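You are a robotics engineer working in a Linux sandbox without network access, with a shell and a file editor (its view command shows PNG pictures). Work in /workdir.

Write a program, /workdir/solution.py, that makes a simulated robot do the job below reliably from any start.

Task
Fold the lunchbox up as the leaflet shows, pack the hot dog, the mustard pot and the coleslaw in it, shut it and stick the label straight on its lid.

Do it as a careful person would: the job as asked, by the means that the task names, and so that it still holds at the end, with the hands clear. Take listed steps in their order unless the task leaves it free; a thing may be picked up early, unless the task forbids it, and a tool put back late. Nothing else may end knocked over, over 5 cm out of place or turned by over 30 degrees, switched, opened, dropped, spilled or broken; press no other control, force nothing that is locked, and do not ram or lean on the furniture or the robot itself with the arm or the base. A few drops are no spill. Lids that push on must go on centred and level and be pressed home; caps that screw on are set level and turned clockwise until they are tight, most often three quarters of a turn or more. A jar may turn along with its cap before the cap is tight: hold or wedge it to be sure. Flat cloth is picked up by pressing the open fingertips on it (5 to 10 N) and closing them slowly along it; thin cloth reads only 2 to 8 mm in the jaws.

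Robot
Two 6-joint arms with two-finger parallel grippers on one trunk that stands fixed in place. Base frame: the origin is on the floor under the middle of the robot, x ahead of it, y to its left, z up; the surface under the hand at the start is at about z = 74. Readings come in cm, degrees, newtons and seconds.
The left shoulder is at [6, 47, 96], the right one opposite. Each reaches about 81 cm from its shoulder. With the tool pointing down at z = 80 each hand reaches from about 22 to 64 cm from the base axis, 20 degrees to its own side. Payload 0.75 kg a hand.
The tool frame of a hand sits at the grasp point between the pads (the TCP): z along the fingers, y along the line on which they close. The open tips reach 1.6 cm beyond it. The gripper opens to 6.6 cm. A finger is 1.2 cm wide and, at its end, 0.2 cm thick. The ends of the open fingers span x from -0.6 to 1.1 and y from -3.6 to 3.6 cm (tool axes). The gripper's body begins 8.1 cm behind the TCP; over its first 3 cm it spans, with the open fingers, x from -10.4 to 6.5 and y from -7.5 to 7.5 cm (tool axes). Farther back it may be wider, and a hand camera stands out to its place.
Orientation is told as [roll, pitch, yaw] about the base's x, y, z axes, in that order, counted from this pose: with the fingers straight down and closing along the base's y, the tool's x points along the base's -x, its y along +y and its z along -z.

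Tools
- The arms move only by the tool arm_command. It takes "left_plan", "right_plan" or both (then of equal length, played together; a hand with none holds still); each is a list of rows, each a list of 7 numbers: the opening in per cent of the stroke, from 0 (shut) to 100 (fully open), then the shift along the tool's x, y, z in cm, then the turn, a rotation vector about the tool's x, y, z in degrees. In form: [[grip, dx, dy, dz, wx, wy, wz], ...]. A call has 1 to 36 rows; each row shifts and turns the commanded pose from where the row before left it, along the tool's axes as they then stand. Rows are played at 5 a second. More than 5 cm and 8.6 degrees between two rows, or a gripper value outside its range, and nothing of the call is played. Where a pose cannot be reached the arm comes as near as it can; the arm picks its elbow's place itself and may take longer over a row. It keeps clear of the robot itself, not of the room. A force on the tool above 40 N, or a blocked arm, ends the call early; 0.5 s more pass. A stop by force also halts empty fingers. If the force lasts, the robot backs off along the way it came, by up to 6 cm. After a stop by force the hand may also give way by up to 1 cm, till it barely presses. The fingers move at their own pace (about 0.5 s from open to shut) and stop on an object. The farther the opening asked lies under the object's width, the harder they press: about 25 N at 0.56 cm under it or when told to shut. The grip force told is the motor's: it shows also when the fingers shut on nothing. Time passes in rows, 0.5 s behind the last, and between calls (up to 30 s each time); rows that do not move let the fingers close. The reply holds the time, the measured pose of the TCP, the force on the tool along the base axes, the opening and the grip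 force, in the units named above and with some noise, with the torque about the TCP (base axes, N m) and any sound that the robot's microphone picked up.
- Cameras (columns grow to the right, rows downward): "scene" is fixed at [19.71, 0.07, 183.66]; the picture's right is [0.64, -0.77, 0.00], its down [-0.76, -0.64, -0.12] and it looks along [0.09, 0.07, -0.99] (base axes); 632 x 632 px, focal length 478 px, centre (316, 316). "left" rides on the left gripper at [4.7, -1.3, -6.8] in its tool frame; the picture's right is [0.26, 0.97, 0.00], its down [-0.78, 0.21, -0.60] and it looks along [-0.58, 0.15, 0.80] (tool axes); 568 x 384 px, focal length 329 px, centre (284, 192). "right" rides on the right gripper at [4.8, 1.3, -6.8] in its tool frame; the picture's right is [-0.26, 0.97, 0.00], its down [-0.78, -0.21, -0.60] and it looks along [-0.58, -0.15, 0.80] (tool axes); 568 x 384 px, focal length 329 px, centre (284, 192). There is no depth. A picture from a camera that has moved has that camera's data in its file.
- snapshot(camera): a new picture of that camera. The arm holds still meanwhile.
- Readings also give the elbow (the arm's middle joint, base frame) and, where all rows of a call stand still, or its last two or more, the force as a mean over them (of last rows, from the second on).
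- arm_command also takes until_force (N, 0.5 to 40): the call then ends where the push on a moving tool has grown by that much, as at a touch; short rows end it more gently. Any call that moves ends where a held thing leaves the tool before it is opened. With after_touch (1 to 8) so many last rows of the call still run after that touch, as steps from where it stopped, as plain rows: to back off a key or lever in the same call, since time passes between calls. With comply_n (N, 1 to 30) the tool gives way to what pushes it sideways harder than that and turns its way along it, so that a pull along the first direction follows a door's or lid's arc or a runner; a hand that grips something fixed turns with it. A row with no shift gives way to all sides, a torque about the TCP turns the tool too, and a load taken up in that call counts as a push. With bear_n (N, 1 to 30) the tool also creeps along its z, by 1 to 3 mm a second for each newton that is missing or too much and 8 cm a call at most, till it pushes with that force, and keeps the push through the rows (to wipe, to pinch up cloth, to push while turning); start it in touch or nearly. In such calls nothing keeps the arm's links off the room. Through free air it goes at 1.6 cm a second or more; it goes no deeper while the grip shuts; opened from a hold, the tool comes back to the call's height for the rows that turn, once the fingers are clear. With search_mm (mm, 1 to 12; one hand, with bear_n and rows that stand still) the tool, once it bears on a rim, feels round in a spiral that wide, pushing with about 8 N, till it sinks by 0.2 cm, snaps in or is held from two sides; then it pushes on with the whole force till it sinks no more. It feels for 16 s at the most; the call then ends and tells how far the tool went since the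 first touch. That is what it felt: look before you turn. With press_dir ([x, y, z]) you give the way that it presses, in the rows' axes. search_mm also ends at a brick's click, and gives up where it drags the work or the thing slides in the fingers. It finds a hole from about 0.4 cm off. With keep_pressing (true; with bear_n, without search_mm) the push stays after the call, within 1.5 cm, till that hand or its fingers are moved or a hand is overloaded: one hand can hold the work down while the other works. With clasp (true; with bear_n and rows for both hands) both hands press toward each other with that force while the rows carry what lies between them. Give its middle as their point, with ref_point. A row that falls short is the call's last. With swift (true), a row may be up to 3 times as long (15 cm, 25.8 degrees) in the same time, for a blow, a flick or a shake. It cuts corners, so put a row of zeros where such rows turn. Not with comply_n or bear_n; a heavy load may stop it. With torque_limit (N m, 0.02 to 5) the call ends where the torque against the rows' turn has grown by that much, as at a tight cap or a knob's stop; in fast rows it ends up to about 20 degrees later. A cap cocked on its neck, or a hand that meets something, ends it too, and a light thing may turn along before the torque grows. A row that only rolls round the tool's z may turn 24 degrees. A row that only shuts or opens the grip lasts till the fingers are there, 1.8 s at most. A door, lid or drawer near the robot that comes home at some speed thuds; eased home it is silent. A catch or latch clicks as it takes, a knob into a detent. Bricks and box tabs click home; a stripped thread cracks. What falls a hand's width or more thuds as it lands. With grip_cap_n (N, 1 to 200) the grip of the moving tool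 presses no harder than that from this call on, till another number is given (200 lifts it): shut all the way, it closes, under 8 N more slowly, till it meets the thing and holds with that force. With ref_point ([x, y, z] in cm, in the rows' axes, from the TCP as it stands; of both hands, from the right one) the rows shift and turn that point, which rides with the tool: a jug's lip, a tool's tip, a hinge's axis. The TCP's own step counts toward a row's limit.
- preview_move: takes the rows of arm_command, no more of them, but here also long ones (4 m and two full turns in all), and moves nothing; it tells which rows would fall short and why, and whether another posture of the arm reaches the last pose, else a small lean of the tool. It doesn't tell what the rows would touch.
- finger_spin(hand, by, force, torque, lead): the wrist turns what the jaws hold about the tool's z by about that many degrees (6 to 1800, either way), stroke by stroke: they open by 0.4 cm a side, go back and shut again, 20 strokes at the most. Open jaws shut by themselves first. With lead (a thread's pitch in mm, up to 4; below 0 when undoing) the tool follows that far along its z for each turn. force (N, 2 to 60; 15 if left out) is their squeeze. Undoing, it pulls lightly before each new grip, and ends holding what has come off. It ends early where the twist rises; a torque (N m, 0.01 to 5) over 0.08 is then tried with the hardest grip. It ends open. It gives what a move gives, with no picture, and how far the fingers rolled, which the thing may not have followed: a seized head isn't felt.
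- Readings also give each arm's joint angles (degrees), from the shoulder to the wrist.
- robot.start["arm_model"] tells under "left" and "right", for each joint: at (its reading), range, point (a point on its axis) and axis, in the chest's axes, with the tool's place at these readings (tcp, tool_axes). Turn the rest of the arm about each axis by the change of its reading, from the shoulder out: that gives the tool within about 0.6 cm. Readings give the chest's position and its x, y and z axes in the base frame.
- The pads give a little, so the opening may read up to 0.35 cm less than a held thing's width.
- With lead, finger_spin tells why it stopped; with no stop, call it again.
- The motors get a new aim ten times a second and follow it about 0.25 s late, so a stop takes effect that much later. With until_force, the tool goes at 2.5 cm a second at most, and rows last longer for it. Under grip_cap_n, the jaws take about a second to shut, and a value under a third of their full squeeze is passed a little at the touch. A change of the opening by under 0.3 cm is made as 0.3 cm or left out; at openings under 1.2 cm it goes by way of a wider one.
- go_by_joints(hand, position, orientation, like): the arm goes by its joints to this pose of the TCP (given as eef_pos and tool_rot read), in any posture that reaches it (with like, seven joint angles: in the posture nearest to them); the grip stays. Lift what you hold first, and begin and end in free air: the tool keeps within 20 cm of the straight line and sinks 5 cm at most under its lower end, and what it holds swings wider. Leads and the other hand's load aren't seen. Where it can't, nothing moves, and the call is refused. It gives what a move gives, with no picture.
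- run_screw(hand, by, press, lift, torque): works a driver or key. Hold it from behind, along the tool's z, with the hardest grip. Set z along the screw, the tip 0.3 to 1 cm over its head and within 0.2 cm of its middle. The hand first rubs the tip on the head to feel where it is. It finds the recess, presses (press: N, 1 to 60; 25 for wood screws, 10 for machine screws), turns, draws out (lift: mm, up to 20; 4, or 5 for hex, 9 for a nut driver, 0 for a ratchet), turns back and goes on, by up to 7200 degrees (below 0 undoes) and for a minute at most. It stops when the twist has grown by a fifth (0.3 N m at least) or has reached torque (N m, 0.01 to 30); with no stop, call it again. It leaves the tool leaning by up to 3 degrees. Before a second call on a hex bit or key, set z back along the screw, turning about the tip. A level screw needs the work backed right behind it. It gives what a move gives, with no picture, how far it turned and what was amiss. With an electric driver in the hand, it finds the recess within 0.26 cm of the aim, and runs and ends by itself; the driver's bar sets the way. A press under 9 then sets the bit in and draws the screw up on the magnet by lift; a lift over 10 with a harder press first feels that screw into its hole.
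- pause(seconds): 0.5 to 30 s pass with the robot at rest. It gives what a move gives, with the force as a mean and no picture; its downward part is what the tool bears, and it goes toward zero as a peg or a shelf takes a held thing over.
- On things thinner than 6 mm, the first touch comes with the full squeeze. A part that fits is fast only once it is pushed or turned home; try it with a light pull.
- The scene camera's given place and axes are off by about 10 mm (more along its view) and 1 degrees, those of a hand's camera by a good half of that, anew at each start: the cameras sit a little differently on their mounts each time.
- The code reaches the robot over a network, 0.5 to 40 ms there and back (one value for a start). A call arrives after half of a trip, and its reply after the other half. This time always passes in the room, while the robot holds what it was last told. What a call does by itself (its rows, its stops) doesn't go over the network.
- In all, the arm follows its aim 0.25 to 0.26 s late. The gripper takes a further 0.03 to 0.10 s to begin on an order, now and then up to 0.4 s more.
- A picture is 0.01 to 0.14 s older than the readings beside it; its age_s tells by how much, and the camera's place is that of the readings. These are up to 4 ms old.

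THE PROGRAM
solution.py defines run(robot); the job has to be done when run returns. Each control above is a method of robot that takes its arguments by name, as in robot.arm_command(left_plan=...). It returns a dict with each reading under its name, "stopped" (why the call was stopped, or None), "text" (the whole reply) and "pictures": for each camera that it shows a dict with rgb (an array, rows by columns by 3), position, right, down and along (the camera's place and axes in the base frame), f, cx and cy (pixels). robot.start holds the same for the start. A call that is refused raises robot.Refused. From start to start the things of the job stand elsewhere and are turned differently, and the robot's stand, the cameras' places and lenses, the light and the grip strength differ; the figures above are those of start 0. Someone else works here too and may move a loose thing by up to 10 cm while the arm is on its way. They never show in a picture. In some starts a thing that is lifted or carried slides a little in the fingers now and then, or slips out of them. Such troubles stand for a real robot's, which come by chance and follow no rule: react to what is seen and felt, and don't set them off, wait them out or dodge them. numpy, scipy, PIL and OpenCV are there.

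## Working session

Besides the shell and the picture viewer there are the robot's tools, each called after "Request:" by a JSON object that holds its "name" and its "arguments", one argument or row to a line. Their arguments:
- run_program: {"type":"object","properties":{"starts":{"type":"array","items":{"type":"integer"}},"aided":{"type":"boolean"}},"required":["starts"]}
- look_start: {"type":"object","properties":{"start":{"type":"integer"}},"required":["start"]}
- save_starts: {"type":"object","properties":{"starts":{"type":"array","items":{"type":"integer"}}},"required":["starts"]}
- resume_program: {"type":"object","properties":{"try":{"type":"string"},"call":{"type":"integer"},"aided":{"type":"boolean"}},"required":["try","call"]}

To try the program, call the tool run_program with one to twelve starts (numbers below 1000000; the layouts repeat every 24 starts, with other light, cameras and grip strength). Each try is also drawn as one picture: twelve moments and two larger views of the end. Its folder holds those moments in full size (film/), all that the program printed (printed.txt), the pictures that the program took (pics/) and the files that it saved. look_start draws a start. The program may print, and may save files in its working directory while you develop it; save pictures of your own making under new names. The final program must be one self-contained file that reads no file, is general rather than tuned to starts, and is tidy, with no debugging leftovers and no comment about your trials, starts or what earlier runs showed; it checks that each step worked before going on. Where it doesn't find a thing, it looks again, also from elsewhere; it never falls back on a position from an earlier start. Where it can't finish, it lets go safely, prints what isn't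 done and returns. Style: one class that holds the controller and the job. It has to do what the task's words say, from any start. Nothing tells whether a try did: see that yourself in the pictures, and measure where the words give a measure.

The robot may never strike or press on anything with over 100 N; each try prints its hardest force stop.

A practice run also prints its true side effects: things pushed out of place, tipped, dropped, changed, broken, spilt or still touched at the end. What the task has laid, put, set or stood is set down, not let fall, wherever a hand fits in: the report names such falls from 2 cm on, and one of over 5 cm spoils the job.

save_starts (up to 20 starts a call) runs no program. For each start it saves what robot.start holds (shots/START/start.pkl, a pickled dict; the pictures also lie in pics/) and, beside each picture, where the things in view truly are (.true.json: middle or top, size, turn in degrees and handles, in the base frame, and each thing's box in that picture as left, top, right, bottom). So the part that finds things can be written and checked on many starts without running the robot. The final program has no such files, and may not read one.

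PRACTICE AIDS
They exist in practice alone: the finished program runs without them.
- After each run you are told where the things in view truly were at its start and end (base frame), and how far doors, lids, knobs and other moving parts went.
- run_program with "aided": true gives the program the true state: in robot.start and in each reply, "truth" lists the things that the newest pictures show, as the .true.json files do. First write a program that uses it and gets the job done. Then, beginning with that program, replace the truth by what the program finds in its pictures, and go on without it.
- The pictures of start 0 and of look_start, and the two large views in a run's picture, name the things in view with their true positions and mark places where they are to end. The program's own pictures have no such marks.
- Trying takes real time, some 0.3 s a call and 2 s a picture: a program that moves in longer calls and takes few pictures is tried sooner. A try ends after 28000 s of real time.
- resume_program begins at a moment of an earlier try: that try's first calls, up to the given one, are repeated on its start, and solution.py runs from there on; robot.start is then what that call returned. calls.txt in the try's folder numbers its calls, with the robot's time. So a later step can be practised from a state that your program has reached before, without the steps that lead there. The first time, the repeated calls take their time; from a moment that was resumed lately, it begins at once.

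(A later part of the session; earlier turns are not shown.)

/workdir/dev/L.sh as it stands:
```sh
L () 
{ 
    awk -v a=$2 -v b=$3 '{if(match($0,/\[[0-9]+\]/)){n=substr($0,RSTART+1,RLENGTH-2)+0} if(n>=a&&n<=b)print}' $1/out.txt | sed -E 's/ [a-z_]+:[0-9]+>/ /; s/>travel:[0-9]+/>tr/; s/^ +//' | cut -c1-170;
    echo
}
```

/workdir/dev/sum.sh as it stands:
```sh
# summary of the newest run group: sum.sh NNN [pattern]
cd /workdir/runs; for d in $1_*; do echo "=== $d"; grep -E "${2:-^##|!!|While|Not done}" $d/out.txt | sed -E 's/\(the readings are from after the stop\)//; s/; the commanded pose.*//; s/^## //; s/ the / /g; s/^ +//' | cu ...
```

Request:
{"name": "run_program", "arguments": {
  "starts": [2,5,6,7,8,10],
  "aided": true
}}

```text
start 2: the program ran to its end; ended at 981 s after 515 calls; force stops 0; side effects: none; picture: runs/109_start2/film.png
truly, at the start (base frame, cm): lunchbox middle [27.9, 9.6, 74.1], turned -116.0 degrees; hot dog middle [50.2, 36.2, 75.8], turned 175.0 degrees; lunchbox inside top [28.3, 9.4, 74.3], turned -116.0 degrees; mustard pot middle [50.7, 27.6, 75.3], turned -15.0 degrees; coleslaw middle [30.4, 42.4, 75.7], turned 15.0 degrees; label middle [34.7, -28.6, 81.5], turned -126.0 degrees; lunchbox right back ear middle [30.6, -6.1, 74.1], turned to 0.0 degrees (shut 90.0, open 0.0); lunchbox right lid wing middle [39.9, -9.3, 74.1], turned to 0.0 degrees (shut 90.0, open 0.0); lunchbox back wall middle [36.5, 5.3, 74.1], turned to -0.0 degrees (shut 90.0, open 0.0); lunchbox lid middle [44.9, 1.1, 74.1], turned to -0.0 degrees (shut 90.0, open 0.0); lunchbox right outer wall middle [21.9, -2.5, 74.1], turned to 0.0 degrees (shut 90.0, open 0.0); lunchbox right wall top middle [20.4, -5.6, 74.1], turned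 to 0.0 degrees (shut 90.0, open 0.0); lunchbox left inner wall middle [37.0, 27.8, 74.1], turned to 0.0 degrees (shut 90.0, open 0.0); lunchbox right inner wall middle [18.8, -8.7, 74.1], turned to 0.0 degrees (shut 90.0, open 0.0); lunchbox tuck flap middle [53.0, -2.9, 74.1], turned to -0.0 degrees (shut 90.0, open 0.0); lunchbox left wall top middle [35.5, 24.8, 74.1], turned to 0.0 degrees (shut 90.0, open 0.0)
truly, at the end (base frame, cm): lunchbox middle [38.7, 6.0, 74.1], turned -88.0 degrees; label middle [34.7, -28.6, 81.5], turned -126.0 degrees; lunchbox left wall top middle [38.4, 16.1, 80.5], turned to 83.2 degrees (shut 90.0, open 0.0); lunchbox left lid wing middle [38.5, 15.2, 77.9], turned to 91.9 degrees (shut 90.0, open 0.0); lunchbox left inner wall middle [38.5, 15.7, 77.4], turned to 96.1 degrees (shut 90.0, open 0.0); lunchbox left outer wall middle [38.4, 16.4, 77.3], turned to 89.6 degrees (shut 90.0, open 0.0); lunchbox lid middle [38.8, 6.0, 80.2], turned to 91.5 degrees (shut 90.0, open 0.0); lunchbox front wall middle [32.3, 5.9, 77.3], turned to 89.4 degrees (shut 90.0, open 0.0); lunchbox tuck flap middle [32.6, 5.9, 77.2], turned to 88.1 degrees (shut 90.0, open 0.0); lunchbox right wall top middle [39.0, -4.0, 80.5], turned to 80.7 degrees (shut 90.0, open 0.0); lunchbox back wall middle [45.1, 6.2, 77.3], turned to 90.7 degrees (shut 90.0, open 0.0); lunchbox right lid wing middle [39.0, -3.1, 77.9], turned to 91.7 degrees (shut 90.0, open 0.0); lunchbox right outer wall middle [39.0, -4.3, 77.3], turned to 89.6 degrees (shut 90.0, open 0.0); lunchbox right inner wall middle [39.0, -3.6, 77.5], turned to 98.6 degrees (shut 90.0, open 0.0); label feeder middle [36.8, -30.1, 77.7], turned -126.0 degrees; lunchbox leaflet middle [72.2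, 4.9, 88.3], turned -90.0 degrees
truly, parts that move: lunchbox right back ear turns from 90 (shut) to 0 (open) degrees: 0 at the start, -54.3 to 146.4 on the way, 89.6 at the end; lunchbox right lid wing turns from 90 (shut) to 0 (open) degrees: 0 at the start, -10.7 to 155.4 on the way, 91.7 at the end; lunchbox back wall turns from 90 (shut) to 0 (open) degrees: -0 at the start, -0.1 to 155.6 on the way, 90.7 at the end; lunchbox lid turns from 90 (shut) to 0 (open) degrees: -0 at the start, -9.9 to 91.5 on the way, 91.5 at the end; lunchbox right outer wall turns from 90 (shut) to 0 (open) degrees: 0 at the start, -3.5 to 90.4 on the way, 89.6 at the end; lunchbox right wall top turns from 90 (shut) to 0 (open) degrees: 0 at the start, 0 to 99.6 on the way, 80.7 at the end; lunchbox left inner wall turns from 90 (shut) to 0 (open) degrees: 0 at the start, 0 to 110.1 on the way, 96.1 at the end; lunchbox right inner wall turns from 90 (shut) to 0 (open) degrees: 0 at the start, 0 to 110.8 on the way, 98.6 at the end

start 5: the program ran to its end; ended at 564 s after 282 calls; force stops 2, the hardest at 40 N; side effects: lunch box is still touched; lunch box front is still touched; lunch box right inner is still touched; picture: runs/109_start5/film.png
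truly, at the start (base frame, cm): lunchbox middle [28.4, 3.4, 74.1], turned -85.0 degrees; hot dog middle [28.0, 33.9, 75.8], turned -180.0 degrees; lunchbox inside top [28.8, 3.4, 74.3], turned -85.0 degrees; mustard pot middle [44.0, 47.1, 75.3], turned 131.0 degrees; coleslaw middle [42.8, 35.3, 75.7], turned 57.0 degrees; label middle [31.0, -33.8, 81.5], turned -111.0 degrees; lunchbox right outer wall middle [29.6, -10.1, 74.1], turned to 0.0 degrees (shut 90.0, open 0.0); lunchbox front wall middle [18.9, 2.6, 74.1], turned to 0.0 degrees (shut 90.0, open 0.0); lunchbox back wall middle [37.9, 4.2, 74.1], turned to -0.0 degrees (shut 90.0, open 0.0); lunchbox right wall top middle [29.9, -13.5, 74.1], turned to 0.0 degrees (shut 90.0, open 0.0); lunchbox right front ear middle [20.1, -10.2, 74.1], turned to -0.0 degrees (shut 90.0, open 0.0); lunchbox right back ear middle [38.9, -8.6, 74.1], turned to 0.0 degrees (shut 90.0, open 0.0); lunchbox left inner wall middle [26.6, 23.7, 74.1], turned to 0.0 degrees (shut 90.0, open 0.0); lunchbox right inner wall middle [30.2, -16.9, 74.1], turned to 0.0 degrees (shut 90.0, open 0.0); lunchbox left back ear middle [36.7, 17.0, 74.1], turned to 0.0 degrees (shut 90.0, open 0.0); lunchbox left wall top middle [26.9, 20.3, 74.1], turned to 0.0 degrees (shut 90.0, open 0.0)
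truly, at the end (base frame, cm): lunchbox middle [38.4, 11.8, 74.1], turned -89.0 degrees; hot dog middle [58.5, 45.6, 75.8], turned -180.0 degrees; lunchbox inside top [38.8, 11.8, 74.3], turned -89.0 degrees; mustard pot middle [44.0, 47.1, 75.3], turned 131.0 degrees; coleslaw middle [34.6, 45.7, 75.7], turned 58.0 degrees; label middle [31.0, -33.8, 81.5], turned -111.0 degrees; lunchbox right front ear middle [35.1, 1.7, 77.2], turned to 89.6 degrees (shut 90.0, open 0.0); lunchbox right outer wall middle [38.6, 1.5, 77.3], turned to 89.7 degrees (shut 90.0, open 0.0); lunchbox right inner wall middle [38.6, 2.1, 77.4], turned to 98.5 degrees (shut 90.0, open 0.0); lunchbox front wall middle [32.0, 11.6, 77.3], turned to 89.4 degrees (shut 90.0, open 0.0); lunchbox right wall top middle [38.6, 1.8, 80.5], turned to 81.8 degrees (shut 90.0, open 0.0); lunchbox right back ear middle [42.2, 1.9, 77.2], turned to 89.6 degrees (shut 90.0, open 0.0); lunchbox left inner wall middle [38.1, 21.4, 77.4], turned to 97.3 degrees (shut 90.0, open 0.0); lunchbox left wall top middle [38.1, 21.8, 80.5], turned to 82.0 degrees (shut 90.0, open 0.0); lunchbox left outer wall middle [38.1, 22.2, 77.3], turned to 89.6 degrees (shut 90.0, open 0.0); lunchbox back wall middle [44.8, 12.0, 77.3], turned to 89.8 degrees (shut 90.0, open 0.0)
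truly, parts that move: lunchbox right outer wall turns from 90 (shut) to 0 (open) degrees: 0 at the start, 0 to 90.4 on the way, 89.7 at the end; lunchbox front wall turns from 90 (shut) to 0 (open) degrees: 0 at the start, 0 to 150 on the way, 89.4 at the end; lunchbox back wall turns from 90 (shut) to 0 (open) degrees: -0 at the start, -0.1 to 152.7 on the way, 89.8 at the end; lunchbox right wall top turns from 90 (shut) to 0 (open) degrees: 0 at the start, 0 to 99.6 on the way, 81.8 at the end; lunchbox right front ear turns from 90 (shut) to 0 (open) degrees: -0 at the start, -34.7 to 148 on the way, 89.6 at the end; lunchbox right back ear turns from 90 (shut) to 0 (open) degrees: 0 at the start, -47.1 to 149.3 on the way, 89.6 at the end; lunchbox left inner wall turns from 90 (shut) to 0 (open) degrees: 0 at the start, 0 to 109.7 on the way, 97.3 at the end; lunchbox right inner wall turns from 90 (shut) to 0 (open) degrees: 0 at the start, 0 to 109.4 on the way, 98.5 at the end

start 6: the program ran to its end; ended at 315 s after 178 calls; force stops 0; side effects: lunch box front is still touched; picture: runs/109_start6/film.png
truly, at the start (base frame, cm): lunchbox middle [30.9, 14.9, 74.2], turned -94.0 degrees; hot dog middle [38.7, 40.9, 76.0], turned -126.0 degrees; lunchbox inside top [31.3, 14.9, 74.3], turned -94.0 degrees; mustard pot middle [52.1, 29.2, 75.5], turned 105.0 degrees; coleslaw middle [53.6, 40.9, 75.7], turned 58.0 degrees; label middle [33.7, -33.0, 81.5], turned -98.0 degrees; lunchbox right outer wall middle [30.1, 1.4, 74.2], turned to 0.0 degrees (shut 90.0, open 0.0); lunchbox right wall top middle [29.9, -2.0, 74.2], turned to -0.0 degrees (shut 90.0, open 0.0); lunchbox right front ear middle [20.7, 2.7, 74.2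], turned to -0.0 degrees (shut 90.0, open 0.0); lunchbox right inner wall middle [29.7, -5.5, 74.2], turned to -0.0 degrees (shut 90.0, open 0.0); lunchbox right back ear middle [39.5, 1.5, 74.1], turned to 0.0 degrees (shut 90.0, open 0.0); lunchbox front wall middle [21.4, 15.5, 74.2], turned to -0.0 degrees (shut 90.0, open 0.0); lunchbox back wall middle [40.4, 14.3, 74.2], turned to 0.0 degrees (shut 90.0, open 0.0); lunchbox right lid wing middle [49.2, 2.2, 74.2], turned to 0.0 degrees (shut 90.0, open 0.0); lunchbox lid middle [49.8, 13.8, 74.2], turned to -0.0 degrees (shut 90.0, open 0.0); lunchbox left inner wall middle [32.1, 35.3, 74.2], turned to -0.0 degrees (shut 90.0, open 0.0)
truly, at the end (base frame, cm): lunchbox middle [38.2, 10.0, 74.1], turned -90.0 degrees; hot dog middle [36.3, 46.4, 75.8], turned 180.0 degrees; lunchbox inside top [38.6, 10.0, 74.3], turned -90.0 degrees; mustard pot middle [58.3, 46.6, 75.3], turned 108.0 degrees; coleslaw middle [50.1, 46.5, 75.7], turned 58.0 degrees; label middle [33.7, -33.0, 81.5], turned -98.0 degrees; lunchbox front wall middle [31.7, 10.1, 77.3], turned to 88.7 degrees (shut 90.0, open 0.0); lunchbox left front ear middle [31.0, 22.8, 77.2], turned to -13.8 degrees (shut 90.0, open 0.0); lunchbox left outer wall middle [38.2, 23.5, 74.2], turned to 0.2 degrees (shut 90.0, open 0.0); lunchbox back wall middle [44.8, 10.0, 77.3], turned to 85.1 degrees (shut 90.0, open 0.0); lunchbox left wall top middle [38.2, 27.0, 74.2], turned to 0.7 degrees (shut 90.0, open 0.0); lunchbox lid middle [45.5, 10.0, 86.7], turned to 1.0 degrees (shut 90.0, open 0.0); lunchbox tuck flap middle [46.1, 10.0, 95.7], turned to 0.1 degrees (shut 90.0, open 0.0); lunchbox left back ear middle [45.8, 22.7, 77.1], turned to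 -20.0 degrees (shut 90.0, open 0.0); lunchbox left lid wing middle [45.2, 21.5, 86.8], turned to 9.8 degrees (shut 90.0, open 0.0); lunchbox right front ear middle [31.0, -2.7, 77.2], turned to -13.8 degrees (shut 90.0, open 0.0)
truly, parts that move: lunchbox right outer wall turns from 90 (shut) to 0 (open) degrees: 0 at the start, 0 to 2.2 on the way, -0 at the end; lunchbox right wall top turns from 90 (shut) to 0 (open) degrees: -0 at the start, -0 to 0.3 on the way, 0.3 at the end; lunchbox right front ear turns from 90 (shut) to 0 (open) degrees: -0 at the start, -31.5 to 1.5 on the way, -13.8 at the end; lunchbox right inner wall turns from 90 (shut) to 0 (open) degrees: -0 at the start, -0 to -0 on the way, -0 at the end; lunchbox right back ear turns from 90 (shut) to 0 (open) degrees: 0 at the start, -39.7 to 1.4 on the way, -20 at the end; lunchbox front wall turns from 90 (shut) to 0 (open) degrees: -0 at the start, -0 to 149.2 on the way, 88.7 at the end; lunchbox back wall turns from 90 (shut) to 0 (open) degrees: 0 at the start, -0.1 to 150.8 on the way, 85.1 at the end; lunchbox right lid wing turns from 90 (shut) to 0 (open) degrees: 0 at the start, 0 to 0.3 on the way, 0.2 at the end

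start 7: the program ran to its end; ended at 588 s after 306 calls; force stops 2, the hardest at 44 N; side effects: lunch box is still touched; lunch box front is still touched; lunch box right inner is still touched; picture: runs/109_start7/film.png
truly, at the start (base frame, cm): lunchbox middle [33.2, 6.5, 74.1], turned -76.0 degrees; hot dog middle [29.1, 36.6, 75.8], turned -22.0 degrees; lunchbox inside top [33.6, 6.6, 74.3], turned -76.0 degrees; mustard pot middle [43.1, 29.4, 75.3], turned -20.0 degrees; coleslaw middle [43.0, 45.0, 75.7], turned -3.0 degrees; label middle [45.8, -31.7, 81.5], turned -66.0 degrees; lunchbox right outer wall middle [36.5, -6.6, 74.1], turned to 0.0 degrees (shut 90.0, open 0.0); lunchbox right wall top middle [37.4, -10.0, 74.1], turned to 0.0 degrees (shut 90.0, open 0.0); lunchbox right front ear middle [27.3, -8.3, 74.1], turned to -0.0 degrees (shut 90.0, open 0.0); lunchbox right back ear middle [45.5, -3.6, 74.1], turned to 0.0 degrees (shut 90.0, open 0.0); lunchbox right inner wall middle [38.3, -13.3, 74.1], turned to 0.0 degrees (shut 90.0, open 0.0); lunchbox front wall middle [24.0, 4.1, 74.1], turned to 0.0 degrees (shut 90.0, open 0.0); lunchbox back wall middle [42.5, 8.9, 74.1], turned to -0.0 degrees (shut 90.0, open 0.0); lunchbox left back ear middle [39.1, 21.3, 74.1], turned to 0.0 degrees (shut 90.0, open 0.0); lunchbox left inner wall middle [28.1, 26.3, 74.1], turned to 0.0 degrees (shut 90.0, open 0.0); lunchbox right lid wing middle [54.5, 0.0, 74.1], turned to 0.0 degrees (shut 90.0, open 0.0)
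truly, at the end (base frame, cm): lunchbox middle [38.2, 11.4, 74.1], turned -90.0 degrees; hot dog middle [57.9, 46.3, 75.8], turned 1.0 degrees; lunchbox inside top [38.6, 11.4, 74.3], turned -90.0 degrees; mustard pot middle [34.2, 46.0, 75.3], turned -20.0 degrees; coleslaw middle [43.0, 45.0, 75.7], turned -3.0 degrees; label middle [45.8, -31.7, 81.5], turned -66.0 degrees; lunchbox right front ear middle [34.7, 1.4, 77.2], turned to 89.6 degrees (shut 90.0, open 0.0); lunchbox right outer wall middle [38.2, 1.1, 77.3], turned to 89.6 degrees (shut 90.0, open 0.0); lunchbox right inner wall middle [38.2, 1.8, 77.4], turned to 95.5 degrees (shut 90.0, open 0.0); lunchbox right wall top middle [38.2, 1.4, 80.5], turned to 83.9 degrees (shut 90.0, open 0.0); lunchbox front wall middle [31.8, 11.4, 77.3], turned to 90.1 degrees (shut 90.0, open 0.0); lunchbox right back ear middle [41.8, 1.4, 77.2], turned to 89.6 degrees (shut 90.0, open 0.0); lunchbox left inner wall middle [38.1, 21.1, 77.4], turned to 95.6 degrees (shut 90.0, open 0.0); lunchbox left wall top middle [38.1, 21.4, 80.5], turned to 83.7 degrees (shut 90.0, open 0.0); lunchbox left outer wall middle [38.1, 21.8, 77.3], turned to 89.6 degrees (shut 90.0, open 0.0); lunchbox back wall middle [44.6, 11.5, 77.3], turned to 90.0 degrees (shut 90.0, open 0.0)
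truly, parts that move: lunchbox right outer wall turns from 90 (shut) to 0 (open) degrees: 0 at the start, 0 to 90.4 on the way, 89.6 at the end; lunchbox right wall top turns from 90 (shut) to 0 (open) degrees: 0 at the start, 0 to 99.4 on the way, 83.9 at the end; lunchbox right front ear turns from 90 (shut) to 0 (open) degrees: -0 at the start, -27.8 to 149 on the way, 89.6 at the end; lunchbox right back ear turns from 90 (shut) to 0 (open) degrees: 0 at the start, -20.9 to 142.4 on the way, 89.6 at the end; lunchbox right inner wall turns from 90 (shut) to 0 (open) degrees: 0 at the start, 0 to 110.8 on the way, 95.5 at the end; lunchbox front wall turns from 90 (shut) to 0 (open) degrees: 0 at the start, 0 to 148.1 on the way, 90.1 at the end; lunchbox back wall turns from 90 (shut) to 0 (open) degrees: -0 at the start, -0.1 to 151.1 on the way, 90 at the end; lunchbox left back ear turns from 90 (shut) to 0 (open) degrees: 0 at the start, -40.8 to 146 on the way, 89.6 at the end

start 8: the program ran to its end; ended at 505 s after 269 calls; force stops 0; side effects: lunch box front is still touched; picture: runs/109_start8/film.png
truly, at the start (base frame, cm): lunchbox middle [32.1, 5.8, 74.1], turned -73.0 degrees; hot dog middle [33.8, 42.2, 75.8], turned 40.0 degrees; lunchbox inside top [32.5, 5.9, 74.3], turned -73.0 degrees; mustard pot middle [58.5, 41.4, 75.3], turned 151.0 degrees; coleslaw middle [47.9, 34.2, 75.7], turned -7.0 degrees; label middle [33.4, -28.8, 81.5], turned -122.0 degrees; lunchbox front wall middle [22.9, 3.0, 74.1], turned to 0.0 degrees (shut 90.0, open 0.0); lunchbox right front ear middle [26.7, -9.2, 74.1], turned to -0.0 degrees (shut 90.0, open 0.0); lunchbox right outer wall middle [35.9, -7.2, 74.1], turned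 to 0.0 degrees (shut 90.0, open 0.0); lunchbox right wall top middle [36.9, -10.5, 74.1], turned to 0.0 degrees (shut 90.0, open 0.0); lunchbox back wall middle [41.2, 8.5, 74.1], turned to -0.0 degrees (shut 90.0, open 0.0); lunchbox right back ear middle [44.8, -3.9, 74.1], turned to 0.0 degrees (shut 90.0, open 0.0); lunchbox right inner wall middle [37.9, -13.8, 74.1], turned to 0.0 degrees (shut 90.0, open 0.0); lunchbox left front ear middle [19.4, 15.4, 74.1], turned to -0.0 degrees (shut 90.0, open 0.0); lunchbox left outer wall middle [28.2, 18.7, 74.1], turned to 0.0 degrees (shut 90.0, open 0.0); lunchbox left inner wall middle [26.2, 25.3, 74.1], turned to 0.0 degrees (shut 90.0, open 0.0)
truly, at the end (base frame, cm): lunchbox middle [39.1, 4.4, 74.2], turned -88.0 degrees; hot dog middle [34.2, 46.4, 75.8], turned -1.0 degrees; lunchbox inside top [39.5, 4.5, 74.3], turned -88.0 degrees; mustard pot middle [58.3, 46.3, 75.3], turned 151.0 degrees; coleslaw middle [48.0, 46.5, 75.7], turned -6.0 degrees; label middle [33.4, -28.8, 81.5], turned -122.0 degrees; lunchbox front wall middle [32.7, 4.2, 77.3], turned to 90.4 degrees (shut 90.0, open 0.0); lunchbox right front ear middle [35.9, -6.1, 77.2], turned to 81.7 degrees (shut 90.0, open 0.0); lunchbox right back ear middle [43.1, -6.0, 77.3], turned to 79.6 degrees (shut 90.0, open 0.0); lunchbox right outer wall middle [39.5, -9.1, 74.2], turned to 0.6 degrees (shut 90.0, open 0.0); lunchbox back wall middle [45.6, 4.6, 77.3], turned to 88.2 degrees (shut 90.0, open 0.0); lunchbox right wall top middle [39.6, -12.5, 74.2], turned to 0.6 degrees (shut 90.0, open 0.0); lunchbox tuck flap middle [46.2, 4.7, 95.7], turned to 0.1 degrees (shut 90.0, open 0.0); lunchbox left inner wall middle [38.8, 14.1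, 77.4], turned to 94.8 degrees (shut 90.0, open 0.0); lunchbox lid middle [45.9, 4.6, 86.7], turned to -0.3 degrees (shut 90.0, open 0.0); lunchbox left wall top middle [38.8, 14.5, 80.5], turned to 84.5 degrees (shut 90.0, open 0.0)
truly, parts that move: lunchbox front wall turns from 90 (shut) to 0 (open) degrees: 0 at the start, 0 to 148.3 on the way, 90.4 at the end; lunchbox right front ear turns from 90 (shut) to 0 (open) degrees: -0 at the start, -27.8 to 144.6 on the way, 81.7 at the end; lunchbox right outer wall turns from 90 (shut) to 0 (open) degrees: 0 at the start, 0 to 2.1 on the way, 0.6 at the end; lunchbox right wall top turns from 90 (shut) to 0 (open) degrees: 0 at the start, 0 to 0.9 on the way, 0.6 at the end; lunchbox back wall turns from 90 (shut) to 0 (open) degrees: -0 at the start, -0.1 to 150.9 on the way, 88.2 at the end; lunchbox right back ear turns from 90 (shut) to 0 (open) degrees: 0 at the start, -39.9 to 141.2 on the way, 79.6 at the end; lunchbox right inner wall turns from 90 (shut) to 0 (open) degrees: 0 at the start, 0 to 0.1 on the way, 0 at the end; lunchbox left front ear turns from 90 (shut) to 0 (open) degrees: -0 at the start, -27.8 to 151.7 on the way, 89.6 at the end

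start 10: the program ran to its end; ended at 829 s after 461 calls; force stops 2, the hardest at 40 N; side effects: lunch label is still touched; picture: runs/109_start10/film.png
truly, at the start (base frame, cm): lunchbox middle [29.7, 15.2, 74.1], turned -62.0 degrees; hot dog middle [42.6, 34.9, 76.1], turned 15.0 degrees; lunchbox inside top [30.1, 15.4, 74.3], turned -62.0 degrees; mustard pot middle [54.4, 46.0, 75.3], turned 158.0 degrees; coleslaw middle [35.1, 45.7, 75.7], turned 1.0 degrees; label middle [42.4, -34.1, 81.5], turned -84.0 degrees; lunchbox right front ear middle [27.4, -0.6, 74.2], turned to -0.0 degrees (shut 90.0, open 0.0); lunchbox right outer wall middle [36.0, 3.2, 74.2], turned to -0.0 degrees (shut 90.0, open 0.0); lunchbox right wall top middle [37.6, 0.2, 74.2], turned to -0.0 degrees (shut 90.0, open 0.0); lunchbox front wall middle [21.3, 10.7, 74.1], turned to 0.0 degrees (shut 90.0, open 0.0); lunchbox right inner wall middle [39.2, -2.9, 74.2], turned to -0.0 degrees (shut 90.0, open 0.0); lunchbox right back ear middle [44.1, 8.2, 74.1], turned to 0.0 degrees (shut 90.0, open 0.0); lunchbox back wall middle [38.2, 19.6, 74.1], turned to -0.0 degrees (shut 90.0, open 0.0); lunchbox left inner wall middle [20.2, 33.3, 74.2], turned to -0.0 degrees (shut 90.0, open 0.0); lunchbox left back ear middle [32.1, 31.0, 74.2], turned to 0.0 degrees (shut 90.0, open 0.0); lunchbox left wall top middle [21.8, 30.2, 74.2], turned to -0.0 degrees (shut 90.0, open 0.0)
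truly, at the end (base frame, cm): lunchbox middle [39.0, 5.7, 74.1], turned -92.0 degrees; label middle [42.4, -34.1, 81.6], turned -84.0 degrees; label feeder middle [45.0, -33.8, 77.7], turned -84.0 degrees; lunchbox left wall top middle [39.4, 15.7, 80.5], turned to 82.7 degrees (shut 90.0, open 0.0); lunchbox left lid wing middle [39.3, 14.8, 77.9], turned to 92.4 degrees (shut 90.0, open 0.0); pink runner stone middle [35.0, -56.0, 74.9], turned -90.0 degrees; lunchbox left inner wall middle [39.4, 15.3, 77.4], turned to 96.6 degrees (shut 90.0, open 0.0); lunchbox left outer wall middle [39.4, 16.0, 77.3], turned to 89.6 degrees (shut 90.0, open 0.0); lunchbox lid middle [39.0, 5.7, 80.3], turned to 90.5 degrees (shut 90.0, open 0.0); lunchbox tuck flap middle [32.8, 5.9, 77.3], turned to 89.1 degrees (shut 90.0, open 0.0); lunchbox front wall middle [32.5, 5.9, 77.3], turned to 89.1 degrees (shut 90.0, open 0.0); crank arm middle [43.1, -60.7, 76.8], turned -90.0 degrees; lunchbox right wall top middle [38.6, -4.4, 80.5], turned to 84.8 degrees (shut 90.0, open 0.0); lunchbox right outer wall middle [38.6, -4.7, 77.3], turned to 89.6 degrees (shut 90.0, open 0.0); lunchbox back wall middle [45.3, 5.4, 77.3], turned to 91.2 degrees (shut 90.0, open 0.0); lunchbox right inner wall middle [38.6, -4.0, 77.4], turned to 94.5 degrees (shut 90.0, open 0.0)
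truly, parts that move: lunchbox right front ear turns from 90 (shut) to 0 (open) degrees: -0 at the start, -28.6 to 146.5 on the way, 89.6 at the end; lunchbox right outer wall turns from 90 (shut) to 0 (open) degrees: -0 at the start, -0 to 90.4 on the way, 89.6 at the end; lunchbox right wall top turns from 90 (shut) to 0 (open) degrees: -0 at the start, -0 to 99.7 on the way, 84.8 at the end; lunchbox front wall turns from 90 (shut) to 0 (open) degrees: 0 at the start, 0 to 148.6 on the way, 89.1 at the end; lunchbox right inner wall turns from 90 (shut) to 0 (open) degrees: -0 at the start, -0 to 108 on the way, 94.5 at the end; lunchbox right back ear turns from 90 (shut) to 0 (open) degrees: 0 at the start, -48.4 to 149.3 on the way, 89.6 at the end; lunchbox back wall turns from 90 (shut) to 0 (open) degrees: -0 at the start, -0.1 to 153.1 on the way, 91.2 at the end; lunchbox left inner wall turns from 90 (shut) to 0 (open) degrees: -0 at the start, -0 to 110.7 on the way, 96.6 at the end
```

```bash
cd /workdir; sh dev/sum.sh 109
```

```text
=== 109_start10
[0] 0s find blank;[30] 44s make room;While trying to make room: coleslaw is not in fingers;[41] 60s make room;[110] 139s raise back wall;[157] 254s raise front wall;[170] 289s fold right ears;[191] 338s fold left ears;[217] 388s lock left side;!! heard: click, click;[244] 444s lock right side;!! stopped in row 13 (right hand): held thing left tool;!! heard: click, click;[286] 523s pack hot dog;[320] 580s pack coleslaw;[344] 616s pack mustard pot;[371] 654s fold right wing;[388] 698s fold left wing;[409] 745s fold tuck flap;[421] 767s shut lid;[440] 797s stick label on;!! stopped in row 3 (right hand): force on tool passed its limit at 40 N ;While trying to stick label on: stopped in row 3 (right hand): force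 on tool passed its limit at 40 N ;[447] 809s stick label on;!! stopped in row 3 (right hand): force on tool passed its limit at 40 N ;While trying to stick label on: stopped in row 3 (right hand): force on tool passed its limit at 40 N ;[461] 829s stick label on;end [461] 829s real 1379s;
=== 109_start2
[0] 0s find blank;[30] 46s make room;[103] 134s raise back wall;[150] 249s raise front wall;[164] 288s fold right ears;[185] 338s fold right ears;[197] 358s fold left ears;[223] 410s lock left side;!! heard: click, click;[250] 467s lock right side;!! heard: click, click;[293] 557s pack hot dog;[328] 616s pack coleslaw;[352] 652s pack mustard pot;[379] 690s fold right wing;[396] 735s fold left wing;[419] 785s fold tuck flap;[431] 807s shut lid;[450] 838s stick label on;While trying to stick label on: label is not on lid;[479] 905s stick label on;While trying to stick label on: label is not on lid;[515] 980s stick label on;end [515] 980s real 1671s;
=== 109_start5
[0] 0s find blank;[30] 47s make room;[76] 104s raise back wall;[123] 221s raise front wall;[137] 261s fold right ears;[158] 311s fold left ears;[184] 363s lock left side;!! heard: click, click;[211] 422s lock right side;!! heard: click, click;!! stopped in row 4 (right hand): force on tool passed its limit at 40 N ;While trying to lock right side: stopped in row 4 (right hand): force on tool passed its limit at 40 N ;[249] 501s lock right side;!! stopped in row 3 (right hand): force on tool passed its limit at 40 N ;While trying to lock right side: stopped in row 3 (right hand): force on tool passed its limit at 40 N ;[282] 564s lock right side;end [282] 564s real 909s;
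=== 109_start6
[0] 0s find blank;[30] 44s make room;[87] 121s raise back wall;[134] 236s raise front wall;[147] 272s fold right ears;While trying to fold right ears: box does not look as it should;[157] 287s fold right ears;While trying to fold right ears: box does not look as it should;[178] 315s fold right ears;end [178] 315s real 477s;
=== 109_start7
[0] 0s find blank;[30] 46s make room;[92] 119s raise back wall;[139] 234s raise front wall;[153] 273s fold right ears;[174] 321s fold left ears;[199] 371s lock left side;!! heard: click, click;[226] 428s lock right side;!! stopped in row 14 (right hand): held thing left tool;!! heard: click, click;!! stopped in row 2 (right hand): force on tool passed its limit at 44 N ;While trying to lock right side: stopped in row 2 (right hand): force on tool passed its limit at 44 N ;[267] 510s lock right side;!! stopped in row 4 (right hand): force on tool passed its limit at 40 N ;While trying to lock right side: stopped in row 4 (right hand): force on tool passed its limit at 40 N ;[306] 588s lock right side;end [306] 588s real 1035s;
=== 109_start8
[0] 0s find blank;[30] 46s make room;[103] 134s raise back wall;[150] 248s raise front wall;[163] 284s fold right ears;[184] 335s fold left ears;[210] 386s lock left side;!! heard: click, click;[237] 442s lock left side;[269] 505s lock left side;end [269] 505s real 864s;
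```

```bash
cd /workdir/runs; . ../dev/L.sh; L 109_start5 236 250; L 109_start7 254 268; L 109_start8 228 238; L 109_start6 143 158
```

```text
[236] 470.7 square_lid:1438 R(7.3 -17.4 15.1) e(0 1 -1) F(12 9 -6) g4.97
[237] 474.9 roll_side:1460>tr R(-0.9 -24.3 5.8) e(1 1 1) F(-8 -5 5) g4.67
[238] 476.0 roll_side:1461 R(-1.0 -19.8 3.7) e(0 1 -0) F(-7 -6 5) g4.67
[239] 478.6 roll_side:1462 R(-0.9 -11.8 8.1) e(1 0 -0) F(-8 -10 4) g4.66
[240] 479.9 roll_side:1466 L(-6.8 6.6 4.0) e(-5 4 -3) F(-1 1 -8) g0.22
[241] 481.9 roll_side:1467 L(-6.5 4.0 3.7) e(-2 1 -3) F(-4 8 22) g0.20 R(-1.0 -11.8 8.0) e(0 -0 -1) F(9 8 -7) g4.66
[242] 485.6 roll_side:1470 R(-0.7 -9.5 4.7) e(3 1 0) F(-2 -6 11) g3.67
[243] 489.0 roll_side:1471 R(-0.4 -8.7 3.3) e(6 1 8) F(-6 -16 4) g3.18
[244] 490.1 press_tabs:1478 R(-0.6 -8.7 1.5) e(4 1 7) F(-6 -18 5) g3.19
[245] 492.6 press_tabs:1479 R(-0.8 -9.8 1.5) e(2 2 4) F(5 9 -6) g1.04
[246] 494.5 press_tabs:1481 R(-0.9 -9.9 0.5) e(1 1 -0) F(-4 -12 19) g1.04
[247] 497.4 press_tabs:1484 R(-1.1 -10.1 0.7) e(-1 -1 -7) F(10 23 -6) g0.83
[248] 499.8 press_tabs:1481 R(-1.1 -10.1 0.5) e(-1 -1 -0) F(-1 0 31) g0.84
[249] 501.0 press_tabs:1484 R(-1.1 -10.2 0.5) e(-1 -2 -9) F(7 16 2) g1.19
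!! heard: click, click
!! stopped in row 4 (right hand): the force on the tool passed its limit at 40 N (the readings are from after the stop); the commanded pose is now the measured one
While trying to lock the right side: stopped in row 4 (right hand): the force on the tool passed its limit at 40 N (the readings are from after the stop); the commanded p
## [249] 501s lock the right side
[250] 502.4 grip:491 L(-6.4 3.7 3.8) e(1 -2 1) F(-5 4 0) g3.00

[254] 484.2 roll_side:1462 R(-1.0 -11.8 7.9) e(-0 0 -2) F(-8 -12 5) g4.68
[255] 485.5 roll_side:1466 L(-6.6 11.2 4.0) e(-4 3 -3) F(2 0 -8) g0.20
[256] 488.3 roll_side:1467 L(-6.2 4.1 3.7) e(-0 1 -3) F(1 5 26) g0.20 R(-1.0 -11.8 8.1) e(-0 0 -1) F(8 9 -7) g4.68
[257] 492.0 roll_side:1470 R(-0.8 -9.5 4.4) e(2 1 -2) F(-4 -6 10) g3.64
[258] 495.9 roll_side:1471 R(-0.6 -8.7 3.1) e(5 1 6) F(-4 -6 0) g3.34
!! stopped in row 14 (right hand): the held thing left the tool; the commanded pose is now the measured one
[261] 498.1 roll_side:1471 R(-0.5 -8.7 3.0) e(5 1 5) F(2 1 6) g3.35
[262] 499.3 press_tabs:1478 R(-0.6 -8.7 1.3) e(4 1 5) F(-7 -19 6) g3.35
[263] 501.7 press_tabs:1479 R(-0.7 -9.9 1.4) e(3 1 4) F(8 14 -5) g1.03
[264] 503.6 press_tabs:1481 R(-0.9 -10.1 0.1) e(1 -1 -4) F(-3 -8 18) g1.03
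[265] 506.6 press_tabs:1484 R(-1.2 -10.1 0.6) e(-2 -1 -8) F(10 23 -8) g0.82
[266] 508.9 press_tabs:1481 R(-1.1 -10.2 0.2) e(-1 -2 -3) F(-4 -4 28) g0.85
!! heard: click, click
[267] 509.7 press_tabs:1485 R(-1.0 -10.5 0.2) e(-0 -5 -87) F(0 1 3) g1.79
!! stopped in row 2 (right hand): the force on the tool passed its limit at 44 N (the readings are from after the stop); the commanded pose is now the measured one
While trying to lock the right side: stopped in row 2 (right hand): the force on the tool passed its limit at 44 N (the readings are from after the stop); the commanded p
## [267] 510s lock the right side
[268] 511.1 grip:491 L(-6.1 3.8 3.8) e(1 -2 1) F(-3 4 0) g2.99

[228] 424.9 roll_side:1462 L(-0.9 11.9 8.1) e(1 1 0) F(-8 5 5) g4.71
[229] 428.6 roll_side:1470 L(-0.7 9.5 4.7) e(3 -1 1) F(-4 2 12) g3.65
[230] 431.9 roll_side:1471 L(-0.7 8.7 2.9) e(3 -1 4) F(-6 10 6) g3.22
[231] 433.1 press_tabs:1478 L(-0.8 8.7 1.0) e(2 -1 2) F(-6 9 4) g3.21
[232] 435.0 press_tabs:1479 L(-0.8 9.7 1.2) e(2 -3 2) F(10 -14 -8) g0.88
[233] 436.9 press_tabs:1481 L(-1.0 9.9 0.4) e(0 -1 -1) F(-3 3 16) g0.90
!! heard: click, click
[234] 439.6 press_tabs:1485 L(-0.9 9.9 9.1) e(1 -1 2) F(-1 2 -6) g2.98
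[235] 442.2 survey:931>tr L(-5.6 12.8 26.1) e(1 1 1) F(-1 -1 -6) g6.57
* fit[237] q0.34 true(38.5 4.1 0.4) err(-0.2 -0.0 -0.3) Lid=2 lT~81(+9) lI~98(-8)
## [237] 442s lock the left side
[238] 444.8 hold_box:1356>shift_box:1366 R(-6.1 -3.8 3.8) e(-1 -1 -2) F(2 3 5) g0.20

[143] 268.4 fold_front:1329 R(2.1 -11.2 1.8) e(1 1 -1) F(6 6 -8) g0.00
[144] 272.2 survey:931>tr L(-6.0 12.7 25.9) e(-0 -0 -1) F(10 -2 -1) g6.59 R(-8.5 -17.0 33.3) e(1 -1 3) F(0 -0 -7) g6.58
* fit[147] q0.35 true(40.2 7.5 -10.3) err(0.2 -0.1 -0.4) F=88 B~89(+7) Lid~1(-9) lFE=-14
## [147] 272s fold the right ears
[148] 279.4 hold_box:1352>tr L(-6.7 4.0 8.9) e(1 -0 -1) F(-8 7 1) g5.09
[149] 280.7 hold_box:1353 L(-6.3 4.0 4.1) e(1 -0 1) F(-8 6 4) g5.09
[150] 282.2 hold_box:1354>pinch:1043>grip:491 L(-6.1 4.0 4.0) e(3 -0 0) F(-6 6 4) g0.20
[151] 284.1 hold_box:1356>shift_box:1366 L(-6.4 4.0 4.0) e(0 -0 0) F(3 -1 4) g0.20
[152] 285.4 hold_box:1357>survey:931>tr R(-5.7 -12.6 26.1) e(-0 1 1) F(-9 -10 -2) g6.58
* fit[154] q0.18 true(38.0 10.0 -0.3) err(0.0 -0.1 -0.1) B~85(+11) Lid~1(-9)
[155] 287.4 hold_box:1357>survey:931>tr R(1.1 -11.2 28.9) e(-0 -0 -1) F(-16 -13 -8) g6.58
* fit[157] q0.22 true(38.0 10.0 -0.3) err(-0.0 -0.2 -0.4) B~85(+11) Lid~1(-9)
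While trying to fold the right ears: the box does not look as it should
## [157] 287s fold the right ears
[158] 290.3 grip:491 L(-6.4 4.0 4.0) e(0 -0 0) F(-1 0 1) g3.00
```

```bash
cd /workdir/runs; . ../dev/L.sh; L 109_start10 30 42; L 109_start10 440 461; L 109_start2 450 462; L 109_start2 176 197
```

```text
## [30] 44s make room
[31] 46.4 seek_label:1013>tr R(-22.7 -42.4 29.1) e(0 -1 1) F(-7 -4 -5) g6.60
* label[32] (41.8 -33.9 7.6) err(0.4 0.2 1.6)
[33] 48.0 seek_food:982>tr L(15.1 24.2 27.1) e(1 -0 1) F(-7 1 -5) g6.60
* hot dog[34] (41.5 34.9 16.2) err(-0.0 0.0 1.2)
* coleslaw[34] (33.8 45.6 0.0) err(-0.2 -0.1 0.0)
* mustard pot[34] (53.1 46.2 0.0) err(-0.3 0.2 0.0)
[35] 50.3 put_aside:1148>pick:1064>tr L(17.9 26.0 16.9) e(-0 1 -1) F(0 0 4) g6.60
* coleslaw[36] (33.9 45.8 0.0) err(-0.2 0.1 0.0)
[37] 51.7 put_aside:1148>pick:1076>tr L(18.9 24.6 8.0) e(-1 1 0) F(1 1 5) g6.60
* coleslaw[38] (33.9 45.6 0.0) err(-0.2 -0.1 0.0)
[39] 53.3 put_aside:1148>pick:1079 L(18.9 24.5 1.0) e(-1 0 0) F(2 0 4) g6.60
[40] 59.0 put_aside:1148>pick:1080 L(18.6 24.5 0.7) e(-4 -0 -3) F(-1 -1 2) g0.00
[41] 59.7 put_aside:1148>pick:1082>carry:1086 L(18.5 24.6 2.1) e(-4 0 -1) F(-1 -0 -7) g0.00
While trying to make room: the coleslaw is not in the fingers
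## [41] 60s make room
[42] 61.9 travel:596 L(14.8 24.7 23.9) e(-1 -0 -1) F(7 -0 1) g6.60 R(-27.1 -52.6 23.9) e(-0 0 -1) F(9 1 3) g6.60

* fit[440] q0.48 true(38.0 5.7 -1.5) err(0.0 0.1 -0.2) Lid=90 T=89(-8) lT~83(+7) lI~97(-7)
## [440] 797s stick the label on
[441] 800.0 take_label:1690>seek_label:1013>tr R(-8.0 -38.8 29.0) e(0 0 0) F(10 4 2) g6.60
* label[442] (41.9 -34.0 7.2) err(0.5 0.1 1.2)
[443] 801.8 take_label:1691>tr R(3.3 -40.1 21.1) e(1 0 1) F(-10 -2 -1) g6.60
* label[444] (41.8 -33.9 7.2) err(0.4 0.2 1.2)
[445] 806.5 take_label:1698>tr R(1.6 -40.2 12.1) e(-0 -2 -1) F(7 7 -5) g5.10
[446] 807.8 take_label:1699 R(1.8 -40.0 9.2) e(2 1 10) F(-16 -9 32) g5.02
[447] 808.8 take_label:1700 R(2.2 -39.8 9.3) e(10 3 6) F(-0 2 4) g5.08
!! stopped in row 3 (right hand): the force on the tool passed its limit at 40 N (the readings are from after the stop); the commanded pose is now the measured one
While trying to stick the label on: stopped in row 3 (right hand): the force on the tool passed its limit at 40 N (the readings are from after the stop); the commanded po
## [447] 809s stick the label on
[448] 812.8 travel:596 L(-9.1 37.9 24.3) e(0 -1 3) F(7 -1 3) g6.60 R(-6.5 -50.2 24.3) e(1 -2 3) F(2 1 -6) g6.58
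[451] 817.6 travel:596 L(-5.5 12.7 26.1) e(1 1 1) F(-7 6 -3) g6.60 R(-5.5 -12.7 26.2) e(1 -1 2) F(-7 -7 -2) g6.58
* fit[454] q0.47 true(38.0 5.7 -1.5) err(-0.1 0.2 -0.2) T~89(-8) lT~83(+7) lI~97(-7)
[455] 820.3 take_label:1690>seek_label:1013>tr R(-7.9 -38.9 29.0) e(0 0 0) F(9 5 2) g6.58
* label[456] (41.9 -34.0 7.2) err(0.5 0.1 1.2)
[457] 822.1 take_label:1691>tr R(3.4 -40.2 21.1) e(0 -0 1) F(-10 -2 -1) g6.58
* label[458] (41.8 -33.9 6.4) err(0.4 0.2 0.4)
[459] 826.8 take_label:1698>tr R(1.7 -40.2 12.1) e(-0 -1 -1) F(6 6 -6) g5.08
[460] 828.1 take_label:1699 R(1.8 -40.0 9.2) e(2 1 10) F(-15 -7 30) g5.00
[461] 829.1 take_label:1700 R(2.2 -39.8 9.3) e(9 3 6) F(4 2 2) g5.02
!! stopped in row 3 (right hand): the force on the tool passed its limit at 40 N (the readings are from after the stop); the commanded pose is now the measured one
While trying to stick the label on: stopped in row 3 (right hand): the force on the tool passed its limit at 40 N (the readings are from after the stop); the commanded po
## [461] 829s stick the label on
## end [461] 829s real 1379s

* fit[450] q0.43 true(37.9 6.5 0.3) err(-0.1 -0.3 -0.1) Lid=91 T=89(-6) lT~83(+7) lI~96(-6) rT~81(+9)
## [450] 838s stick the label on
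[451] 840.7 take_label:1690>seek_label:1013>tr R(-8.9 -39.0 29.1) e(1 0 1) F(8 4 2) g6.61
* label[452] (34.9 -28.5 -37.2) err(0.2 -0.2 -1.2)
[453] 842.3 take_label:1691>tr R(-3.8 -33.7 21.2) e(5 0 2) F(-8 -5 -1) g6.61
* label[454] (34.9 -28.0 -36.0) err(0.2 0.2 0.0)
[455] 845.6 take_label:1698>tr R(-5.6 -32.3 12.3) e(1 0 1) F(4 9 -4) g5.09
[456] 846.9 take_label:1699 R(-5.6 -32.2 9.1) e(0 0 10) F(-9 -4 27) g4.83
[457] 851.8 take_label:1700 R(-5.7 -31.6 8.9) e(3 4 2) F(-1 -3 3) g0.00
[458] 855.5 take_label:1702 R(-1.2 -35.1 19.6) e(2 2 2) F(-0 0 -7) g0.00
[459] 856.2 survey:931>tr L(-5.1 12.5 26.1) e(4 -0 1) F(8 -8 3) g6.61
* fit[461] q0.42 true(37.8 6.5 0.2) err(-0.0 -0.3 0.6) lT~83(+7) lI~96(-6) rO~90(-8) rT~81(+9) rI~99(-9)
[462] 859.7 travel:596 L(0.2 22.0 14.2) e(2 0 -1) F(1 -2 4) g3.46

[176] 316.8 fold_ears:1397 R(8.0 -9.0 4.1) e(40 -26 6) F(1 -26 10) g0.00
[177] 319.4 fold_ears:1398 R(-0.1 -18.4 4.1) e(-1 1 1) F(6 7 -8) g0.00
[178] 321.6 travel:596 R(-10.2 -17.0 3.4) e(-3 -1 3) F(-3 -6 4) g0.00
[179] 322.7 fold_ears:1396 R(-10.2 -12.9 3.1) e(-3 0 0) F(-2 -7 4) g0.00
[180] 330.5 fold_ears:1397 R(-3.6 -6.2 3.3) e(2 2 -0) F(-3 -7 5) g0.00
[181] 331.8 fold_ears:1397 R(-3.6 -6.2 3.3) e(2 2 -0) F(-3 -7 5) g0.00
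[182] 334.3 fold_ears:1398 R(-0.2 -18.4 3.9) e(-2 1 -1) F(6 6 -8) g0.00
[183] 337.5 survey:931>tr R(-5.5 -12.6 26.2) e(1 1 2) F(1 1 -6) g6.61
* fit[185] q0.34 true(37.3 14.3 -2.7) err(0.1 0.3 0.2) B=92(+4) Lid=1(-9) lBE~-32(+12) rFE=82(-4)
## [185] 338s fold the right ears
[186] 340.1 hold_box:1356>shift_box:1366 L(-6.0 2.9 3.7) e(-1 0 -3) F(-1 2 4) g0.19
[187] 340.9 hold_box:1357>survey:931>tr R(-5.4 -12.7 26.0) e(2 -0 -0) F(9 11 1) g6.61
* fit[189] q0.35 true(38.6 13.3 2.0) err(0.1 -0.0 -0.2) Lid~1(-9) lBE~-32(+12)
[190] 342.4 fold_ears:1389 L(-6.6 3.6 3.6) e(-1 -0 -4) F(2 -3 16) g0.19
[191] 345.6 travel:596 R(9.3 -17.2 3.5) e(2 2 1) F(-8 -6 5) g0.00
[192] 346.5 fold_ears:1396 R(9.2 -13.4 3.5) e(1 0 1) F(-8 -7 5) g0.00
[193] 352.6 fold_ears:1397 R(3.9 -6.2 3.8) e(-1 2 2) F(-7 -8 4) g0.00
[194] 355.2 fold_ears:1398 R(-0.1 -18.4 4.1) e(-1 1 1) F(7 6 -7) g0.00
[195] 358.1 survey:931>tr R(-5.7 -12.7 26.5) e(-0 -0 5) F(0 0 -5) g6.61
* fit[197] q0.36 true(38.6 13.4 2.3) err(0.3 -0.1 -0.4) B=80(+4) Lid=1(-5) lBE~-32(+12)
## [197] 358s fold the left ears
```

```bash
cd /workdir/runs; . ../dev/L.sh; grep -n "take_label\|\* label" 097_start14/out.txt | cut -c1-150; L 109_start2 479 492; ls 109_start2 109_start2/film | head -40; ls 109_start2/pics | tail -30
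```

```text
151:  [410] 776.2 stick_label:1703>take_label:1683>seek_label:1012>travel:592 R(-7.3 -39.5 29.0) e(-0 1 -0) F(9 5 2) g6.59
152:* label[411] (25.6 -11.5 5.0) err(-17.8 14.0 0.0)
153:  [412] 778.2 stick_label:1703>take_label:1684>travel:592 R(5.4 -32.1 21.1) e(2 -0 1) F(-11 -6 -2) g6.59
154:* label[413] (43.7 -25.4 5.8) err(0.3 0.1 0.8)
155:  [414] 783.3 stick_label:1703>take_label:1691>travel:592 R(3.5 -32.2 12.2) e(-1 -2 0) F(7 8 -5) g5.09
156:  [415] 784.6 stick_label:1703>take_label:1692 R(3.5 -32.1 8.2) e(-1 -1 -0) F(2 1 4) g5.09
157:  [416] 789.6 stick_label:1703>take_label:1693 R(3.8 -32.1 9.3) e(6 0 6) F(10 1 8) g0.02
158:  [417] 793.3 stick_label:1703>take_label:1695 R(8.8 -31.4 19.5) e(1 -1 1) F(1 0 -7) g0.00
177:* label[438] (37.9 4.3 -2.8) err(-0.1 0.0 -0.8)
* fit[479] q0.40 true(38.2 6.5 1.0) err(-0.2 -0.1 0.1) lT~83(+7) lI~96(-6) rO~90(-8) rT~81(+9) rI~99(-9)
* label[479] None true(34.7 -28.2 -36.0)
While trying to stick the label on: the label is not on the lid
## [479] 905s stick the label on
[480] 908.5 travel:596 L(-6.5 37.8 24.1) e(7 0 1) F(8 -1 2) g6.61 R(-8.7 -50.1 24.2) e(3 2 2) F(7 2 3) g6.61
[483] 913.3 travel:596 L(-5.4 12.6 26.1) e(3 -1 1) F(-8 5 -4) g6.61 R(-5.5 -12.6 26.1) e(2 1 1) F(-7 -7 -1) g6.61
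* fit[486] q0.40 true(38.2 6.5 1.0) err(-0.2 0.1 0.1) lT~83(+7) lI~96(-6) rO~90(-8) rT~81(+9) rI~99(-9)
[487] 916.1 take_label:1690>seek_label:1013>tr R(-9.9 -39.0 29.1) e(-0 2 1) F(7 5 2) g6.61
* label[488] (34.9 -28.5 -36.4) err(0.2 -0.2 -0.4)
[489] 917.7 take_label:1691>tr R(-5.2 -34.0 21.2) e(-0 0 2) F(-8 -5 -2) g6.61
* label[490] (34.9 -28.1 -35.6) err(0.2 0.1 0.4)
[491] 921.5 take_label:1698>tr R(-6.6 -32.8 12.3) e(-1 -2 1) F(4 8 -4) g4.90
[492] 923.4 take_label:1699 R(-6.6 -32.7 9.1) e(-1 -1 10) F(-9 -5 25) g4.79

109_start2:
calls.txt
film
film.png
out.txt
pics
printed.txt
solution.py
states.pkl
views.pkl

109_start2/film:
00_0s.png
01_64s.png
02_148s.png
03_279s.png
04_395s.png
05_475s.png
06_606s.png
07_735s.png
08_787s.png
09_838s.png
10_913s.png
11_981s.png
498_left.json
498_left.png
499_scene.json
499_scene.png
516_left.json
516_left.png
517_right.json
517_right.png
518_scene.json
518_scene.png
523_left.json
523_left.png
524_right.json
524_right.png
525_scene.json
525_scene.png
527_right.json
527_right.png
529_right.json
529_right.png
535_left.json
535_left.png
536_scene.json
536_scene.png
552_left.json
552_left.png
553_right.json
553_right.png
554_scene.json
554_scene.png
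```

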